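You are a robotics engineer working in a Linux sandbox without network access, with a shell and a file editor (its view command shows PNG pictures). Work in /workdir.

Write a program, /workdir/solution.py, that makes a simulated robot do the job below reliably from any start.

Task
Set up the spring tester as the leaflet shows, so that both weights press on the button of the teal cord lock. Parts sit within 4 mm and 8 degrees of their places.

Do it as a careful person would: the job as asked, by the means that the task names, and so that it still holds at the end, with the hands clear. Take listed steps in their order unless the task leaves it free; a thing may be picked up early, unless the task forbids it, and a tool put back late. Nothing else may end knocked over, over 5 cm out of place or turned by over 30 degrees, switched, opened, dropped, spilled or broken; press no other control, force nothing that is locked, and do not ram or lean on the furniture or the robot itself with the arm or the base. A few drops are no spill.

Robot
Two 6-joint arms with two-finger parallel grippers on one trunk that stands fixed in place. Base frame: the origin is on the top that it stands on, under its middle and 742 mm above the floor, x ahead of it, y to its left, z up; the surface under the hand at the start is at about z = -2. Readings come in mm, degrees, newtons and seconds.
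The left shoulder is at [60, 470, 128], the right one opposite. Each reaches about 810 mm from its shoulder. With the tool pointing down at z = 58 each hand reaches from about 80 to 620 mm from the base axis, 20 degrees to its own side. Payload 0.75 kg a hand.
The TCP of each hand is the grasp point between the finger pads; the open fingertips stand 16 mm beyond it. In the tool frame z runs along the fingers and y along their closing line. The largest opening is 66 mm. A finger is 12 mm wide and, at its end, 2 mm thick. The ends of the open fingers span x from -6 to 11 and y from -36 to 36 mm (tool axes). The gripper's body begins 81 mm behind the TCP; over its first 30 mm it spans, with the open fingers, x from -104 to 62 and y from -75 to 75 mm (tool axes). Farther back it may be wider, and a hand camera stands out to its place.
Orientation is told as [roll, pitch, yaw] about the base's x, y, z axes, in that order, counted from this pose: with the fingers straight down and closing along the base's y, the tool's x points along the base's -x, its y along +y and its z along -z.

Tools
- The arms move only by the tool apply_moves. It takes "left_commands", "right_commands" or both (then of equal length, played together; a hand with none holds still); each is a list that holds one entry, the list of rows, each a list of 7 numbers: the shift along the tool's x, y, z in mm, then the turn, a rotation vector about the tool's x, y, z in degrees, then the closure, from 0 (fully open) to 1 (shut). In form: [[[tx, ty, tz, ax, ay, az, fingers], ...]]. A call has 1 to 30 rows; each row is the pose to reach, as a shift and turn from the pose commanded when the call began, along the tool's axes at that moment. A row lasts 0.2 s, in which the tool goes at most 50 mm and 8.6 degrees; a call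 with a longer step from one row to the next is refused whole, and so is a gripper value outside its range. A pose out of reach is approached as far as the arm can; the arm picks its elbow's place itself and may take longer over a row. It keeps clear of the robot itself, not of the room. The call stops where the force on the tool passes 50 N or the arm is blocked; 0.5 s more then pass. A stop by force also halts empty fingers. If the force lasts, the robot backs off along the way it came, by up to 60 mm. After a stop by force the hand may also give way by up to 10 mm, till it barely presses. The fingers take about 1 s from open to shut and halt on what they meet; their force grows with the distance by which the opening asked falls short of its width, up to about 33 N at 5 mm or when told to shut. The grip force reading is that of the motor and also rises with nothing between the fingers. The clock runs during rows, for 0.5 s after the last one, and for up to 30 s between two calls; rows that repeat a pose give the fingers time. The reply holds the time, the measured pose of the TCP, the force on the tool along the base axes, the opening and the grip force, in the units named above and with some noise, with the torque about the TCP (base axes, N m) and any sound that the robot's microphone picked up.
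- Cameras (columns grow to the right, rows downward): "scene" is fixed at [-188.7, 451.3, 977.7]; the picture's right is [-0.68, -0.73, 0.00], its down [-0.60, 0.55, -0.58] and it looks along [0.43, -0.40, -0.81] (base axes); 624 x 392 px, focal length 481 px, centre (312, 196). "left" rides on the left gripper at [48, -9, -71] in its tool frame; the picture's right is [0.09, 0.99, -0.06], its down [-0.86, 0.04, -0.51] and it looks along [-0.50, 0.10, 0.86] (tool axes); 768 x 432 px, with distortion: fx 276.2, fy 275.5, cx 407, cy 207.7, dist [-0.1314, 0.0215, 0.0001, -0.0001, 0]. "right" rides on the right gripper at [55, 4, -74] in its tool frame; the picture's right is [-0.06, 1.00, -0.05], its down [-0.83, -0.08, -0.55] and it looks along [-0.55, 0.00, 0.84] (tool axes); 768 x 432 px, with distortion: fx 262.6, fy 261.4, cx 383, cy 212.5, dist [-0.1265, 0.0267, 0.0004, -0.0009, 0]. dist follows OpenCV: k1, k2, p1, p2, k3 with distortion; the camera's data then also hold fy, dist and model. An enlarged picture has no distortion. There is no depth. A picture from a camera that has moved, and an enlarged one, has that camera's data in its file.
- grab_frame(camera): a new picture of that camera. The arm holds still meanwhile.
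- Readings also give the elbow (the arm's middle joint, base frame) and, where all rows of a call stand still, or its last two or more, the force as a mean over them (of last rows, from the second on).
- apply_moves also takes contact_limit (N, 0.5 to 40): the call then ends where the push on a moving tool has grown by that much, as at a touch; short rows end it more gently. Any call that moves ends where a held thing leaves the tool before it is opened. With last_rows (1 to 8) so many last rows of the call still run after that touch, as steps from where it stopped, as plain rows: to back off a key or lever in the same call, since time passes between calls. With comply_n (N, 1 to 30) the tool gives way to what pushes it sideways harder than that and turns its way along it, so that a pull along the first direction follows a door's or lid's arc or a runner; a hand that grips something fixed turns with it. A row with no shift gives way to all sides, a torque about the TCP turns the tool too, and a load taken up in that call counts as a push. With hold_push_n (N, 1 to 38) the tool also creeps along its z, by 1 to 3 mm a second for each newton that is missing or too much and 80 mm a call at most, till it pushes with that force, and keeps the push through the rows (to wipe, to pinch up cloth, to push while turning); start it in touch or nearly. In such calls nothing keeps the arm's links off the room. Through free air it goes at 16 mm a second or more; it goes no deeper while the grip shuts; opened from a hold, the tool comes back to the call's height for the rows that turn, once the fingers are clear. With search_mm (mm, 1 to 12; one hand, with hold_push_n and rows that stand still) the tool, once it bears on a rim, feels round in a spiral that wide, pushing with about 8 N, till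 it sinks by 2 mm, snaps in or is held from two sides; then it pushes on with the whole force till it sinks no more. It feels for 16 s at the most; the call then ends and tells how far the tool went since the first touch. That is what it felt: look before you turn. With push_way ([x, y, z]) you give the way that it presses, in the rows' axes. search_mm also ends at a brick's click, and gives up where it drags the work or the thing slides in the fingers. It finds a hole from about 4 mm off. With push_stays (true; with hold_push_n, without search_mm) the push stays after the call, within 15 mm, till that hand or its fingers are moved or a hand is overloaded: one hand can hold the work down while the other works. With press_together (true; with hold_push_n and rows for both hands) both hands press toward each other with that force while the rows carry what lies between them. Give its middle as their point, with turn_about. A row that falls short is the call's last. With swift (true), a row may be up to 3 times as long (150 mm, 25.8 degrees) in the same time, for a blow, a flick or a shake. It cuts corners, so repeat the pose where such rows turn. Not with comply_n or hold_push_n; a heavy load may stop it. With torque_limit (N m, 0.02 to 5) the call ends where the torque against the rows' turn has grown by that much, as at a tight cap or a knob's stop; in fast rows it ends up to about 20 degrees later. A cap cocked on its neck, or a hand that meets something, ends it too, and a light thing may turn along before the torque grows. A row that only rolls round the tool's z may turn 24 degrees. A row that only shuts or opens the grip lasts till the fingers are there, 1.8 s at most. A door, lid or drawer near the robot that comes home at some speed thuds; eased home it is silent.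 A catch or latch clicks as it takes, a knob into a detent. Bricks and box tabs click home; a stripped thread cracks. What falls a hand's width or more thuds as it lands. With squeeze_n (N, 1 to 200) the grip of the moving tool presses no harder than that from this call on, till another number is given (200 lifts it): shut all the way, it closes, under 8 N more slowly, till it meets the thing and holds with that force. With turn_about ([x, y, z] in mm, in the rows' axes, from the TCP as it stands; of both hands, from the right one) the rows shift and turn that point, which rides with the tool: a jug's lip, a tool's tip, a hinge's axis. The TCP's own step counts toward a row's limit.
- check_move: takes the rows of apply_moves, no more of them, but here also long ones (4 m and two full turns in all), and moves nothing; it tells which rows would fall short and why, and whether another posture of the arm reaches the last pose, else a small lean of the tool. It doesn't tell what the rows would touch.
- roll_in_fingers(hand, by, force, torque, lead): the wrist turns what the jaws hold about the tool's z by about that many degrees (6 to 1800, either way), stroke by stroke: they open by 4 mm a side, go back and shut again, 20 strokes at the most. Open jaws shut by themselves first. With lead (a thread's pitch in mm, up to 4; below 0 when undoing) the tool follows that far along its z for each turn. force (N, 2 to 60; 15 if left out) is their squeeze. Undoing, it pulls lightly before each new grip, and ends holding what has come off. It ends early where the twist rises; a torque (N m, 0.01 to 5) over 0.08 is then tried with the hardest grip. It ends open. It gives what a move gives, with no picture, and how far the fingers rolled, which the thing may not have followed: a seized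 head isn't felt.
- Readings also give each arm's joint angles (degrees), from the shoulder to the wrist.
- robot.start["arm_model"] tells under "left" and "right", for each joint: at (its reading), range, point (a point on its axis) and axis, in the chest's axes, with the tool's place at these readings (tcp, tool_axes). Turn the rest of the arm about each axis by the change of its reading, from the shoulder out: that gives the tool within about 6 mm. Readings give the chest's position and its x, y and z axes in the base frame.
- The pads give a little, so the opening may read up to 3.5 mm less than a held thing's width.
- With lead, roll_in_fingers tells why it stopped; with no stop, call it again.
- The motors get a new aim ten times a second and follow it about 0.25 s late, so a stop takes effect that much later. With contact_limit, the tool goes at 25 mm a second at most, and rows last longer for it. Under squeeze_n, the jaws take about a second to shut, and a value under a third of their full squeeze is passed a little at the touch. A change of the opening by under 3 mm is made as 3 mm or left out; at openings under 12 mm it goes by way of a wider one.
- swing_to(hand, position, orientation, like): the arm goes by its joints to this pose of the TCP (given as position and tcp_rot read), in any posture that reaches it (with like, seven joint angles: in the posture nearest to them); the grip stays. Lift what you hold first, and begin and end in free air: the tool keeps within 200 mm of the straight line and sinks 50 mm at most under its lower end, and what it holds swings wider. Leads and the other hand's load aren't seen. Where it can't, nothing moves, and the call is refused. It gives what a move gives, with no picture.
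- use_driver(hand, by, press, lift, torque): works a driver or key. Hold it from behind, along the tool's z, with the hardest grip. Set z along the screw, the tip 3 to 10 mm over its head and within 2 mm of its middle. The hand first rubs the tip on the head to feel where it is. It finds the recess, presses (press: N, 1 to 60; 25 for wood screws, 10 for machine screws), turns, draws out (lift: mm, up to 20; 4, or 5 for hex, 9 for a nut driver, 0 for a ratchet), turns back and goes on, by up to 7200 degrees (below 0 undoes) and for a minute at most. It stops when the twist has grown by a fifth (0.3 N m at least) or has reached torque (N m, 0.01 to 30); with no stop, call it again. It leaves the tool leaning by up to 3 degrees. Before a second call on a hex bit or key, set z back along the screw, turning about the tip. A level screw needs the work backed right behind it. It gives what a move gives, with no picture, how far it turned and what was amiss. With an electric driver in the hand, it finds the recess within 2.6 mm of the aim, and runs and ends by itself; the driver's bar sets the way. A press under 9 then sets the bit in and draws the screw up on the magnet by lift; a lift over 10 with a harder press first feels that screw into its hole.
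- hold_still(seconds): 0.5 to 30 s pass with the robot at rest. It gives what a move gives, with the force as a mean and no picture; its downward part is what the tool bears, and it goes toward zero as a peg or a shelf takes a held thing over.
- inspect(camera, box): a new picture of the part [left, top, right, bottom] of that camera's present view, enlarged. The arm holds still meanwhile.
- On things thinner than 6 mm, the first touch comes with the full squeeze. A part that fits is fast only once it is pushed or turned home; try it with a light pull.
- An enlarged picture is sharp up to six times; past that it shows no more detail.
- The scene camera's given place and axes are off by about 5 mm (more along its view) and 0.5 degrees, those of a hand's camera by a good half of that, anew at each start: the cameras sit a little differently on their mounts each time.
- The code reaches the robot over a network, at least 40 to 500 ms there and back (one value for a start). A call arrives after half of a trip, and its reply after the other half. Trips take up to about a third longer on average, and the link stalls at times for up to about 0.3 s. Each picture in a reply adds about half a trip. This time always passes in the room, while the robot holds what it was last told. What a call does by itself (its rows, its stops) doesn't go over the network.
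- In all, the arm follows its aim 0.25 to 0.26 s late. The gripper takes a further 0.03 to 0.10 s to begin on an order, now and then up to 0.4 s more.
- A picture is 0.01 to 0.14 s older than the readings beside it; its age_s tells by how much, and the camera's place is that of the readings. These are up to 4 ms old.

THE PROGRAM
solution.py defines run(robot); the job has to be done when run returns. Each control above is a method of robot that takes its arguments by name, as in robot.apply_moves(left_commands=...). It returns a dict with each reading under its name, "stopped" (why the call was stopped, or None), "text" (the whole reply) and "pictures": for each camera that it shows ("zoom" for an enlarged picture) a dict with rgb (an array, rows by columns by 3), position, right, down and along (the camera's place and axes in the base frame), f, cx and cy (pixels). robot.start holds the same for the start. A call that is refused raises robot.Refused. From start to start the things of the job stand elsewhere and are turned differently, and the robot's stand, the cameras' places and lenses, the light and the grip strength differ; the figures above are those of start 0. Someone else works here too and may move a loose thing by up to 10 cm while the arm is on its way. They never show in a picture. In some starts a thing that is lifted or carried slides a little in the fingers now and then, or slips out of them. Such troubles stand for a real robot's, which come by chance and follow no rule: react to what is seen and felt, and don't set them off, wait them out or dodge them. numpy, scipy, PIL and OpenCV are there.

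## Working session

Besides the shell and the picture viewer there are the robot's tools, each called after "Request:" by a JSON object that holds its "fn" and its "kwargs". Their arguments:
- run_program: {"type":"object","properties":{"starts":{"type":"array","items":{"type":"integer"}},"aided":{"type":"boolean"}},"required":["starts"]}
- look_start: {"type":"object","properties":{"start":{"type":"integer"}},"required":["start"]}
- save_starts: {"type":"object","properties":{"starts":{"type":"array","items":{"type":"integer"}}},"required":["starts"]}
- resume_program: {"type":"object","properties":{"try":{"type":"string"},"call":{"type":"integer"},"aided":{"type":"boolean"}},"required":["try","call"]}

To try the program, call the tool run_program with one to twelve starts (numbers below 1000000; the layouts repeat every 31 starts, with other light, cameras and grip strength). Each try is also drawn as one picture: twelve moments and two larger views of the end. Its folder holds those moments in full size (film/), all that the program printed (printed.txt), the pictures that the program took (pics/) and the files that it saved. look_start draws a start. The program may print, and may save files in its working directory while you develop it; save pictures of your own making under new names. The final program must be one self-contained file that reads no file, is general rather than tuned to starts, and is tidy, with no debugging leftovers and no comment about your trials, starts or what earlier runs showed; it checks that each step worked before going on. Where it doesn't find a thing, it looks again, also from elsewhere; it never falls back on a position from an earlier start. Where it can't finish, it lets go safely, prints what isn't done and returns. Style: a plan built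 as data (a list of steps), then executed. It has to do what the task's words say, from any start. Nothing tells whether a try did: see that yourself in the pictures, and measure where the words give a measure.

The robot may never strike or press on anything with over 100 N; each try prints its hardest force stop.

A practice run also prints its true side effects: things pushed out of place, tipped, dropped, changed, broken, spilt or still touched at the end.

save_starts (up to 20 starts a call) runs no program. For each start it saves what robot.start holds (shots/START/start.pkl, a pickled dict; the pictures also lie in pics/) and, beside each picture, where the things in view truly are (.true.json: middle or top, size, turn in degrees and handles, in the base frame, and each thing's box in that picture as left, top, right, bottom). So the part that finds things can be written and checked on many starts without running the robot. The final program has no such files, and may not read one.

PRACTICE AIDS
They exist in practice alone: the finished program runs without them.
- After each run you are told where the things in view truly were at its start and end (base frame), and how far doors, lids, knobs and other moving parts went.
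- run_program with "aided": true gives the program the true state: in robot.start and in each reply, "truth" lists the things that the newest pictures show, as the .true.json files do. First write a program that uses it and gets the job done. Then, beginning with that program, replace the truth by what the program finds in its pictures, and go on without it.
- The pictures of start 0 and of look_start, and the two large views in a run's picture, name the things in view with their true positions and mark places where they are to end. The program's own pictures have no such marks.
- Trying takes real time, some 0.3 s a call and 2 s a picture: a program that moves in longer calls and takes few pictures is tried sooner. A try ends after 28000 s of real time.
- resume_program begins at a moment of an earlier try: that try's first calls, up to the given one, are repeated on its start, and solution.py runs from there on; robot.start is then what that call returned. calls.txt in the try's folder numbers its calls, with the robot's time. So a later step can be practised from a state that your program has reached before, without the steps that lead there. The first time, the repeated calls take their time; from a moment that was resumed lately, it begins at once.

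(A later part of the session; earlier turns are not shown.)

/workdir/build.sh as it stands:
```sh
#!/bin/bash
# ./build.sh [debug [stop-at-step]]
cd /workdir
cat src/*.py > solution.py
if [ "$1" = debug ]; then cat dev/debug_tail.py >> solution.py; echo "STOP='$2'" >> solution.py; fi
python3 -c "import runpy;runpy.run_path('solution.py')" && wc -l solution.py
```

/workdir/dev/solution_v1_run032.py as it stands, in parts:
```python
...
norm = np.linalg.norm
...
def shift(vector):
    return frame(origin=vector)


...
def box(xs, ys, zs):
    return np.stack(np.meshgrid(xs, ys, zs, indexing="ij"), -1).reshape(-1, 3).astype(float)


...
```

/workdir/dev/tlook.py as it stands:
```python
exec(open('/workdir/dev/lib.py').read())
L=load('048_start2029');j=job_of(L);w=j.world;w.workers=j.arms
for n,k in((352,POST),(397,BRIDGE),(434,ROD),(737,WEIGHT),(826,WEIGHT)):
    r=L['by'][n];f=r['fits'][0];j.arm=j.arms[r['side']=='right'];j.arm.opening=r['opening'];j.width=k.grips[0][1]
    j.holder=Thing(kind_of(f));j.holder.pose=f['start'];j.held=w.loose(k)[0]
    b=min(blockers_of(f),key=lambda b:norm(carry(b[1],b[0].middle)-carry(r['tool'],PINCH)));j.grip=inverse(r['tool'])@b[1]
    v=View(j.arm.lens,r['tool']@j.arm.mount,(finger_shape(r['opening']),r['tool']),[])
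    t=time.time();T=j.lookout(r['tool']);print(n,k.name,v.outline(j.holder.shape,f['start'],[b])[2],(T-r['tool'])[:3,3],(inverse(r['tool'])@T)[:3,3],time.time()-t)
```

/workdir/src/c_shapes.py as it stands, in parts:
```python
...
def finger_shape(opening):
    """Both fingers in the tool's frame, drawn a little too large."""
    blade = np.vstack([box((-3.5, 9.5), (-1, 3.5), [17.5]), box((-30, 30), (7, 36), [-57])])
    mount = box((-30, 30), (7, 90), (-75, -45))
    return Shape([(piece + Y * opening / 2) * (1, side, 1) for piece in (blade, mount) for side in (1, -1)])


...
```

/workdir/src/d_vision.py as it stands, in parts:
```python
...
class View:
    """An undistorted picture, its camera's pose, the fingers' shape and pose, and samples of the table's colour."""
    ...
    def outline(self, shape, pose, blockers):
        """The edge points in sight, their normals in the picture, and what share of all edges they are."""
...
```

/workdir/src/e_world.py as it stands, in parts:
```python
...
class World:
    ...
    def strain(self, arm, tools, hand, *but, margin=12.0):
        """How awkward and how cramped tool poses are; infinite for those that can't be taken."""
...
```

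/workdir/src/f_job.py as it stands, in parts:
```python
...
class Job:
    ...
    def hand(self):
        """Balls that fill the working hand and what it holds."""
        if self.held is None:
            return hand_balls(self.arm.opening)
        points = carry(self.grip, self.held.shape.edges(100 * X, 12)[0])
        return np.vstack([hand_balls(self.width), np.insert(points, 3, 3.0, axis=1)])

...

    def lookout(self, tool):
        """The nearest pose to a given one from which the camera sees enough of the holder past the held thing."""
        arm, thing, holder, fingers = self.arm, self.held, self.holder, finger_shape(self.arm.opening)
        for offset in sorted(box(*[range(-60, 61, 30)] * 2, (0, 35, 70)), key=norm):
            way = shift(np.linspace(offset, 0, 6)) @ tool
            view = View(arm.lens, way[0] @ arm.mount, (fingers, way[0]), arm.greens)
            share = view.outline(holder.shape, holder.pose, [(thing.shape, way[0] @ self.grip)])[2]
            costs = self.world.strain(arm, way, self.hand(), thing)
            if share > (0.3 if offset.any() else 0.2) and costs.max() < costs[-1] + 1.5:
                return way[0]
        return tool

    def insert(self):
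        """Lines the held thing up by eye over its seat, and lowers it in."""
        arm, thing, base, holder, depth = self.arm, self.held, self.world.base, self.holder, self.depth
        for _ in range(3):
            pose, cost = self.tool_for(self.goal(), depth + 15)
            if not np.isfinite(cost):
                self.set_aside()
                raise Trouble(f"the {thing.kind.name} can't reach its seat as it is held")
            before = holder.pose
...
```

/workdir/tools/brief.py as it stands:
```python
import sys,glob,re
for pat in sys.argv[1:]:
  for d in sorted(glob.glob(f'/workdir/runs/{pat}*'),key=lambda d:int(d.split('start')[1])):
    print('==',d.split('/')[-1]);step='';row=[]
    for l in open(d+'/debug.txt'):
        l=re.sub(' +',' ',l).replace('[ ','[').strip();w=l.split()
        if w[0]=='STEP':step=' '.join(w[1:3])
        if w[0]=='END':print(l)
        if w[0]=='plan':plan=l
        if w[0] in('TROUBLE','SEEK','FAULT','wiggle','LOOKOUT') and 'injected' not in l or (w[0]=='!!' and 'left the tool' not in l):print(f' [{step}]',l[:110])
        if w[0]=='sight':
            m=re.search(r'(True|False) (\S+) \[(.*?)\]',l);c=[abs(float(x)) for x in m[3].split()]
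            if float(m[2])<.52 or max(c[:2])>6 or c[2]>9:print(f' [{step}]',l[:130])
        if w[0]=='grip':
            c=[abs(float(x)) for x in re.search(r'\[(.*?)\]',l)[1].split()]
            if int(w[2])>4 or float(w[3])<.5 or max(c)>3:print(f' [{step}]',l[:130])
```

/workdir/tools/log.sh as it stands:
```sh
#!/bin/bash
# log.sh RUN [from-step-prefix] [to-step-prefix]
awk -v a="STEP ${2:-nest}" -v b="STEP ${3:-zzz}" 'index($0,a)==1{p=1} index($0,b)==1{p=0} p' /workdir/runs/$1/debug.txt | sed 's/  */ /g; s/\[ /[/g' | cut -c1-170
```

```bash
cd /workdir; python3 tools/brief.py 049 | cut -c1-140; tools/log.sh 049_start2029 "push rod" "first weight" | awk '$1!="examine" || $0 ~ / 0\.[4-9][0-9]* at/' | grep -v "^ line" | head -50 | cut -c1-150
```

```text
== 049_start1013
END call 533 t 943.9 cpu 152
== 049_start1021
 [bridge onto] LOOKOUT bridge [-30. 0. 0.]
END call 508 t 980.1 cpu 140
== 049_start1041
 [bridge onto] LOOKOUT bridge [-30. 0. 0.]
END call 513 t 861.0 cpu 155
== 049_start1048
 [bridge onto] sight 327 bridge False 0.05 [2.12 -3.09 -2.12 0.02 -0.01 2.38] at [334.4 -224.1 -7.6] z[0. 0.01 1. ] err [-51.6 -62.1 -12.6]
 [bridge onto] SEEK bridge
 [bridge onto] LOOKOUT bridge [0. -30. 0.]
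END call 503 t 879.4 cpu 144
== 049_start1096
 [first post] wiggle 307 [0.17 0.01 -0.4 ] [3.1, -12.6, 3.9]
 [second post] wiggle 352 [-0.66 0.54 -2.1 ] [-1.9, 3.6, -2.8]
 [bridge onto] LOOKOUT bridge [-30. 0. 0.]
END call 522 t 1006.8 cpu 145
== 049_start2029
 [nest into] sight 193 base False 0.3 [0.78 -1.64 -0.31 0.34 -1.28 0.45] at [143.5 208.2 -2.9] z[-0.02 -0.01 1. ] err [1.5 -3.8 -1.9]
 [first post] sight 286 rack True 0.38 [-3.3 -0.81 0.5 0.05 0.23 -0.29] at [314.7 352.2 -6.3] z[0. -0.01 1. ] err [5.7 -15.8 -7.3]
 [first post] LOOKOUT post [0. 30. 0.]
 [second post] LOOKOUT post [60. 30. 0.]
 [second post] sight 336 base True 0.41 [0.02 -0.57 0.31 -0.05 -0.01 0.23] at [142.6 209.2 -2.6] z[0.01 -0. 1. ] err [0.6 -2.8 -1.6]
 [second post] sight 349 base True 0.35 [0.15 0.21 -0.66 -0.01 -0.02 -0.04] at [142.8 209.4 -2.8] z[0.01 -0. 1. ] err [0.8 -2.6 -1.8]
 [bridge onto] LOOKOUT bridge [0. -30. 0.]
 [bridge onto] grip 373 4 0.7 [-0.1 -0.02 0.55 0.07 4.37 0.28] 21.3 at [143.3 178.9 75.1] z[-0.07 0.02 1. ] err [0.3 -2.1 -1.9]
 [bridge onto] sight 377 base True 0.35 [-0.15 -0.59 0.78 -0.01 0.01 0.34] at [142. 209.9 -2.7] z[0.01 -0. 1. ] err [0. -2.1 -1.7]
 [push rod] sight 412 base False 0.22 [-0.68 0.32 -0.13 -0.26 -0.3 0.03] at [142.3 210. -2.9] z[0. 0. 1.] err [0.3 -2. -1.9]
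 [push rod] SEEK base
 [push rod] sight 419 base False 0.2 [-0.1 0.26 -0.16 -0.34 -0.36 -0.02] at [142.4 209.8 -3.1] z[0. 0. 1.] err [0.4 -2.2 -2.1]
 [push rod] SEEK base
 [push rod] sight 427 base False 0.22 [-0.35 -0.02 -0.21 -0.42 -0.48 0.03] at [142.3 209.5 -2.8] z[-0. 0. 1.] err [0.3 -2.5 -1.8]
 [push rod] SEEK base
 [push rod] TROUBLE 431 the base is not where it is seen from afar
 [push rod] LOOKOUT push rod [60. 60. 0.]
 [push rod] sight 439 base False 0.26 [0.72 0.06 -0.02 -0.02 -0.02 0.13] at [142.8 209.9 -2.9] z[0.01 -0. 1. ] err [0.8 -2.1 -1.9]
 [first weight] sight 462 rack False 0.0 [0. 0. 0. 0. 0. -0.] at [314.7 352.2 -6.3] z[0. -0.01 1. ] err [5.7 -16.8 -7.3]
 [first weight] LOOKOUT weight [30. 0. 0.]
 [second weight] LOOKOUT weight [60. 0. 0.]
 [second weight] sight 510 push rod True 0.49 [2.48 1.73 -2.28 0.16 -1.78 0.02] at [142.4 209.9 75.2] z[0.03 0.04 1. ] err [0.4 -2.1 -2.8]
END call 538 t 939.7 cpu 202
STEP push rod through the bridge call 397 t 716.4 cpu 177
 plan push rod left 0.8 lean 8.0 [-56. -67. 93. -4. 58. 53.] None 0.8 s
 go 399 left [279. 129. 115.] [-56. -70. 89. -4. 65. 52.] off [0.3 -0.4 0. ]
 sight 401 push rod True 0.82 [3.1 1.67 0.62 0.04 -0.16 0.02] at [282.3 131. 33.5] z[0. 0.01 1. ] err [1.3 -0. -2.5]
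 plan push rod left 0.5 lean 8.0 [-55. -67. 93. -4. 58. 54.] None 0.7 s
 settle 1 [-1.02 0.19 -0.15] [0.03 0.23 0.09]
 settle 0 [-0.23 -0.08 0.55] [-0.04 -0.05 0.14]
 grip 409 4 0.68 [0.28 0.36 -0.03 -0.08 -0.09 0.01] 9.5 at [281.8 131.2 73. ] z[0. 0.01 1. ] err [1.8 -0.8 -2. ]
 go 410 left [142. 210. 165.] [-69. -91. 104. -3. 81. 129.] off [0.3 -0.3 0.3]
 sight 412 base False 0.22 [-0.68 0.32 -0.13 -0.26 -0.3 0.03] at [142.3 210. -2.9] z[0. 0. 1.] err [0.3 -2. -1.9]
 SEEK base
 go 413 left [98. 41. 282.] [-90. -67. 53. 11. 98. 122.] off [-1.8 -0.4 -0. ]
 examine 416 base 0.64 at [142.4 209.7 -2.5] z[0.01 -0. 1. ] err [0.4 -2.3 -1.5]
 go 417 left [142. 210. 165.] [-70. -91. 104. -3. 81. 128.] off [-1.4 -0.2 0.1]
 sight 419 base False 0.2 [-0.1 0.26 -0.16 -0.34 -0.36 -0.02] at [142.4 209.8 -3.1] z[0. 0. 1.] err [0.4 -2.2 -2.1]
 SEEK base
 go 420 left [98. 41. 282.] [-90. -67. 53. 11. 98. 122.] off [-0.4 0.7 -0. ]
 examine 424 base 0.65 at [142.5 209.7 -2.1] z[0.01 -0. 1. ] err [0.5 -2.3 -1.1]
 go 425 left [142. 210. 165.] [-70. -90. 104. -3. 81. 129.] off [-0.7 -1. -0. ]
 sight 427 base False 0.22 [-0.35 -0.02 -0.21 -0.42 -0.48 0.03] at [142.3 209.5 -2.8] z[-0. 0. 1.] err [0.3 -2.5 -1.8]
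 SEEK base
 go 428 left [98. 41. 282.] [-90. -67. 53. 12. 98. 122.] off [-0.6 -0.5 -0.8]
 examine 431 base 0.64 at [143. 209.8 -2.1] z[0.01 -0.01 1. ] err [1. -2.2 -1.1]
 TROUBLE 431 the base is not where it is seen from afar
 LOOKOUT push rod [60. 60. 0.]
 go 432 left [202. 270. 165.] [-53. -95. 108. -2. 83. 145.] off [-1.8 -0.7 0.1]
 sight 434 base True 0.69 [-0.91 0.06 -0.83 -0.16 0.03 -0.09] at [142. 209.8 -2.9] z[0.01 -0. 1. ] err [0. -2.2 -1.9]
 grip 435 4 0.6 [0.12 0.02 0.73 -0.26 -0.24 0.03] 9.5 at [201.9 268.7 120.8] z[0.01 -0. 1. ] err [-0.1 -1.3 -1.2]
 sight 439 base False 0.26 [0.72 0.06 -0.02 -0.02 -0.02 0.13] at [142.8 209.9 -2.9] z[0.01 -0. 1. ] err [0.8 -2.1 -1.9]
 grip 440 4 0.62 [-0.03 0. 0.08 -0. 0.02 -0. ] 9.5 at [143.7 209.4 110.4] z[0.01 -0. 1. ] err [0.7 -1.6 -1.6]
 settle 3 [-0.1 -0.23 0.43] [0.01 0.01 0.07]
 sight 456 base True 0.83 [0.24 -0.15 0.38 -0.17 -0.13 0.13] at [142.3 209.6 -2.5] z[0. 0. 1.] err [0.3 -2.4 -1.5]
 sight 457 push rod True 0.77 [-0.33 0.06 -3.39 -0.08 1.47 0. ] at [143.4 209.6 76.9] z[0.03 0. 1. ] err [0.4 -2.4 -1.1]
```

```bash
cd /workdir; cat > /tmp/e3.py <<'E'
import re
s=open('/workdir/src/f_job.py').read()
a=s.index('    def lookout');b=s.index('    def insert')
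s=s[:a]+'''    def lookout(self, tool):
        """A tool pose as it is or, where the held thing hides too much of the holder, the best one near it."""
        arm, thing, holder, fingers = self.arm, self.held, self.holder, finger_shape(self.arm.opening)

        def merit(offset):
            there = shift(offset) @ tool
            view = View(arm.lens, there @ arm.mount, (fingers, there), arm.greens)
            share = view.outline(holder.shape, holder.pose, [(thing.shape, there @ self.grip)])[2]
            return min(share, 0.3) - norm(offset) / 1000

        if merit(0 * Z) > 0.2:
            return tool
        offsets = box(*[range(-90, 91, 30)] * 2, (0, 45))
        costs = self.world.strain(arm, shift(np.linspace(0, offsets, 8)) @ tool, self.hand(), thing)
        return shift(max(offsets[costs.max(0) <= costs[0] + 1.5], key=merit)) @ tool

'''+s[b:]
open('/workdir/src/f_job.py','w').write(s)
E
python3 /tmp/e3.py; python3 dev/tlook.py;  tools/log.sh 049_start1096 "first post" "bridge" | cut -c1-140 | head -70
```

```text
352 post 0.1078838174273859 [ 60. -30.   0.] [60.29 28.13 -8.62] 0.7534422874450684
397 bridge 0.09380530973451327 [  0. -30.   0.] [ 8.13 28.81 -1.98] 0.8737921714782715
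434 push rod 0.04390243902439024 [60. 60.  0.] [ 20.25 -82.35  -2.95] 0.8848211765289307
737 weight 0.07878787878787878 [-30.  30.   0.] [ 29.26 -30.5    3.7 ] 0.3747429847717285
826 weight 0.07368421052631578 [30. 30.  0.] [21.97 36.22  2.35] 0.43662261962890625
STEP first post into the base call 268 t 579.8 cpu 119
 plan post left 1.0 lean 15.0 [-42. -70. 101. 1. 43. -0.] None 1.2 s
 plan post left 1.0 lean 15.0 [-47. -76. 110. 3. 41. -7.] None 1.2 s
 go 269 right [320. -423. 330.] [9. -94. 75. 3. 109. 11.] off [-0.9 0.6 -1.2]
 go 271 left [369. 195. 107.] [-42. -73. 97. 1. 51. -0.] off [1.2 -0.3 0.4]
 sight 273 post True 0.71 [-0.7 -2.92 1.14 0.35 0.22 0.01] at [369.3 191. 41.5] z[0. -0. 1.] err [-0.7 -1. 1.5]
 sight 274 rack True 0.9 [0.21 -3.9 2.19 -1.52 1.31 -0.28] at [337.8 154.6 9.4] z[0.02 0.02 1. ] err [-0.2 -0.4 0.4]
 plan post left 0.7 lean 15.0 [-42. -69. 101. 1. 44. -1.] None 1.2 s
 plan post left 0.8 lean 15.0 [-47. -76. 110. 3. 41. -7.] None 1.2 s
 settle 1 [0.03 -0.69 0.31] [0.12 -0.05 -0.34]
 line 276 [0.47 -1.77 0.42] [2.3, -1.7, -1.8]
 settle 3 [0.68 -0.07 0.02] [-0.02 0.2 0.02]
 grip 284 4 0.73 [-0. -0.21 0.12 -0.14 0.03 0.04] 12.8 at [370.5 189.8 84.8] z[-0. -0. 1.] err [-0.5 -1.2 0.8]
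 go 285 left [246. -117. 84.] [-73. -31. 31. 2. 74. -8.] off [0.4 -0.9 2.9]
 sight 287 base True 0.74 [-0.31 0.01 -0.24 1.16 -0.45 0.08] at [259.9 -78. 6.7] z[-0. -0.01 1. ] err [-1.1 -0. -0.3]
 grip 288 4 0.71 [-0.02 0. 0.1 0.01 0.05 -0. ] 12.8 at [246.6 -119. 63.8] z[0. 0.01 1. ] err [-1.4 0. -0.2]
 line 289 [-1.11 -0.29 2.03] [-1.1, 2.4, -1.5]
 line 290 [-1.44 0.81 -1.87] [-3.5, 10.6, -3.8]
 sight 292 base True 0.71 [0.08 0.14 -0.22 0.03 0.01 -0.01] at [259.9 -77.9 6.5] z[-0. -0.01 1. ] err [-1.1 0.1 -0.5]
 grip 293 4 0.73 [-0.02 0.01 0.06 0.02 0.03 -0.01] 12.8 at [244.2 -117.3 47.9] z[-0. -0.02 1. ] err [-1.8 -0.3 -1.1]
 settle 8 [-0.4 -0.68 3.02] [-0.25 0.06 -0.05]
 line 302 [-0.01 0.3 -1.09] [3.8, -13.4, 2.3]
 line 303 [0.19 -0.52 1.01] [1.3, -2.0, -0.4]
 line 304 [-0.12 -0.04 -0.89] [2.6, -8.9, 0.1]
 line 305 [-0.02 -0.07 0.71] [4.0, -12.5, 1.7]
 line 306 [-0.23 0.89 2.91] [-4.6, 12.6, -2.8]
 wiggle 307 [0.17 0.01 -0.4 ] [3.1, -12.6, 3.9]
 line 308 [0.36 -0.51 1.51] [2.3, -5.7, 1.6]
 sight 314 base True 0.82 [-0.18 -0.04 0.07 0.02 0.04 0.05] at [259.7 -77.9 6.6] z[-0. -0.01 1. ] err [-1.3 0.1 -0.4]
 sight 315 post True 0.71 [-0.11 0.43 1.14 -0.44 0.23 0. ] at [245.6 -117.5 36.2] z[0. -0.01 1. ] err [-1.4 0.5 0.2]
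STEP second post into the base call 315 t 662.8 cpu 126
 plan post left 0.4 lean 8.0 [-46. -72. 104. 2. 51. -5.] None 1.6 s
 go 316 left [320. 200. 107.] [-47. -76. 100. 2. 59. -5.] off [0.3 0.1 0.2]
 sight 318 post True 0.67 [0.49 -0.98 0.9 0.27 0.19 0.03] at [320.3 200. 41.6] z[-0. -0. 1.] err [-0.7 -1. 1.6]
 sight 319 rack True 0.89 [-0.13 -0.36 -0.12 0.68 -0.86 0.52] at [337.7 154.3 9.3] z[0. 0. 1.] err [-0.3 -0.7 0.3]
 plan post left 0.1 lean 7.0 [-47. -72. 103. 2. 51. -5.] None 1.6 s
 settle 1 [0.31 0.4 -0.04] [0.07 -0.03 0.05]
 line 321 [0.35 0.6 0.07] [0.9, 0.0, -0.9]
 settle 3 [0.25 0.4 0.17] [0.02 0.02 0.08]
 grip 329 4 0.76 [-0.19 0.12 0.37 0.33 0.35 -0.05] 12.8 at [320.6 199.5 83.2] z[0.01 -0. 1. ] err [-0.4 -0.5 1.2]
 go 330 left [274. -39. 84.] [-67. -41. 50. 2. 74. -2.] off [0.4 1.3 -1.4]
 sight 332 base True 0.78 [0.59 -0.12 0.17 -0.1 0.32 0.04] at [260.2 -78.1 6.7] z[0. -0.01 1. ] err [-0.8 -0.1 -0.3]
 grip 333 4 0.69 [0.04 -0.08 -0.04 0.21 -0.03 -0.03] 12.8 at [274. -37.3 59.3] z[0. -0.02 1. ] err [-1. -0.3 0.3]
 line 334 [-0.28 0.05 1.95] [-4.4, 10.6, -3.2]
 line 335 [0.54 -1.84 -0.05] [1.2, -2.4, -0.3]
 sight 337 base True 0.82 [0.06 0.06 -0.13 0.02 -0.04 -0.13] at [260.3 -78. 6.6] z[0. -0.01 1. ] err [-0.7 0. -0.4]
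 grip 338 4 0.71 [0.04 0.07 -0.04 -0.28 0.07 0.04] 12.8 at [274.9 -40.8 50.6] z[-0.01 -0.01 1. ] err [-1.1 0.2 -0.4]
 settle 8 [-1.59 -0.87 0.2 ] [-0.04 0.23 0.01]
 line 347 [0.22 0.31 0.69] [1.7, -2.5, -0.2]
 line 348 [-0.17 0.69 0.49] [-1.5, 4.3, -1.3]
 line 349 [-0.37 0.36 1.79] [-0.9, 4.2, -0.7]
 line 350 [-0.56 0.55 0.89] [0.0, 0.5, -1.5]
 line 351 [-0.96 0.7 3.89] [-5.5, 11.0, -1.2]
 wiggle 352 [-0.66 0.54 -2.1 ] [-1.9, 3.6, -2.8]
 line 353 [-0.25 0.1 0.7 ] [0.1, -2.5, 1.7]
 sight 359 base True 0.82 [-0.21 0.18 0.07 -0.02 -0.01 0.02] at [260.1 -77.8 6.7] z[0. -0.01 1. ] err [-0.9 0.2 -0.3]
 sight 360 post True 0.73 [-0.13 0.04 0.37 -0.37 -0.06 -0. ] at [274. -38.5 36.5] z[0. -0. 1.] err [-1. 0.5 0.5]
```

```bash
cd /workdir; ./build.sh; awk 'length>120{print FILENAME": "FNR}' solution.py; python3 -m pyflakes solution.py 2>&1 | head; grep -n -i "truth\|debug\|open(\|pickle\|start [0-9]" solution.py; md5sum solution.py; cp solution.py dev/solution_v3.py; diff dev/solution_v2.py solution.py
```

```text
1484 solution.py
python3.13: No module named pyflakes
2bc4a230b9527dfcc2d1201844fdd4b8  solution.py
1027a1028,1029
>         if view.outline(thing.shape, thing.pose, others)[2] < 0.2:  # a mere corner doesn't tell how far down it is
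>             doubt = (*doubt[:2], 0.5, *doubt[3:])
1088a1091,1105
>     def coverage(self, arm, tools, places):
>         """Which places (columns) the camera sees well from each tool pose (rows), past the fingers and their load."""
>         cameras = tools @ arm.mount
>         rays = unit(places - cameras[:, None, :3, 3])
>         right, down, along = np.moveaxis(rays @ cameras[:, :3, :3], 2, 0)
>         side, top = 0.8 * arm.lens["cx"] / arm.lens["f"], -0.78 * arm.lens["cy"] / arm.lens["f"]
>         tip = carry(inverse(arm.mount), PINCH)
>         bottom = max(tip[1] / tip[2] - 0.1, top + 0.25)
>         sees = (abs(right) < side * along) & (down > top * along) & (down < bottom * along) & (rays[..., 2] < -0.76)
>         if self.held:
>             corners = carry(inverse(arm.mount) @ self.grip, self.held.shape.corners)
>             low, high = (corners / corners[:, 2:]).min(0) - 0.1, (corners / corners[:, 2:]).max(0) + 0.1
>             sees &= (down < low[1] * along) | (right < low[0] * along) | (right > high[0] * along)
>         return sees
> 
1101,1108c1118
<             cameras = tools @ arm.mount
<             rays = places - cameras[:, None, :3, 3]
<             right, down, along = np.moveaxis(rays @ cameras[:, :3, :3], 2, 0)
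<             tips = carry(inverse(arm.mount), carry(self.grip, self.held.shape.corners) if self.held else [PINCH])
<             wide, high = arm.lens["cx"] / arm.lens["f"], arm.lens["cy"] / arm.lens["f"]
<             sees = ((abs(right) < 0.8 * wide * along) & (down > -0.78 * high * along)
<                     & (down < (min(tips[:, 1] / tips[:, 2]) - 0.1) * along) & (unit(rays)[..., 2] < -0.76))
<             choices.append((arm, tools, costs, sees))
---
>             choices.append((arm, tools, costs, self.coverage(arm, tools, places)))
1314a1325,1340
>     def lookout(self, tool):
>         """A tool pose as it is or, where the held thing hides too much of the holder, the best one near it."""
>         arm, thing, holder, fingers = self.arm, self.held, self.holder, finger_shape(self.arm.opening)
> 
>         def merit(offset):
>             there = shift(offset) @ tool
>             view = View(arm.lens, there @ arm.mount, (fingers, there), arm.greens)
>             share = view.outline(holder.shape, holder.pose, [(thing.shape, there @ self.grip)])[2]
>             return min(share, 0.3) - norm(offset) / 1000
> 
>         if merit(0 * Z) > 0.2:
>             return tool
>         offsets = box(*[range(-90, 91, 30)] * 2, (0, 45))
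>         costs = self.world.strain(arm, shift(np.linspace(0, offsets, 8)) @ tool, self.hand(), thing)
>         return shift(max(offsets[costs.max(0) <= costs[0] + 1.5], key=merit)) @ tool
> 
1324c1350
<             self.go(aloft(pose @ inverse(self.grip), depth + 15, thing.kind))
---
>             self.go(self.lookout(aloft(pose @ inverse(self.grip), depth + 15, thing.kind)))
1436c1462
< def attempt(job, step, tries=7):
---
> def attempt(job, step, tries=9):
```

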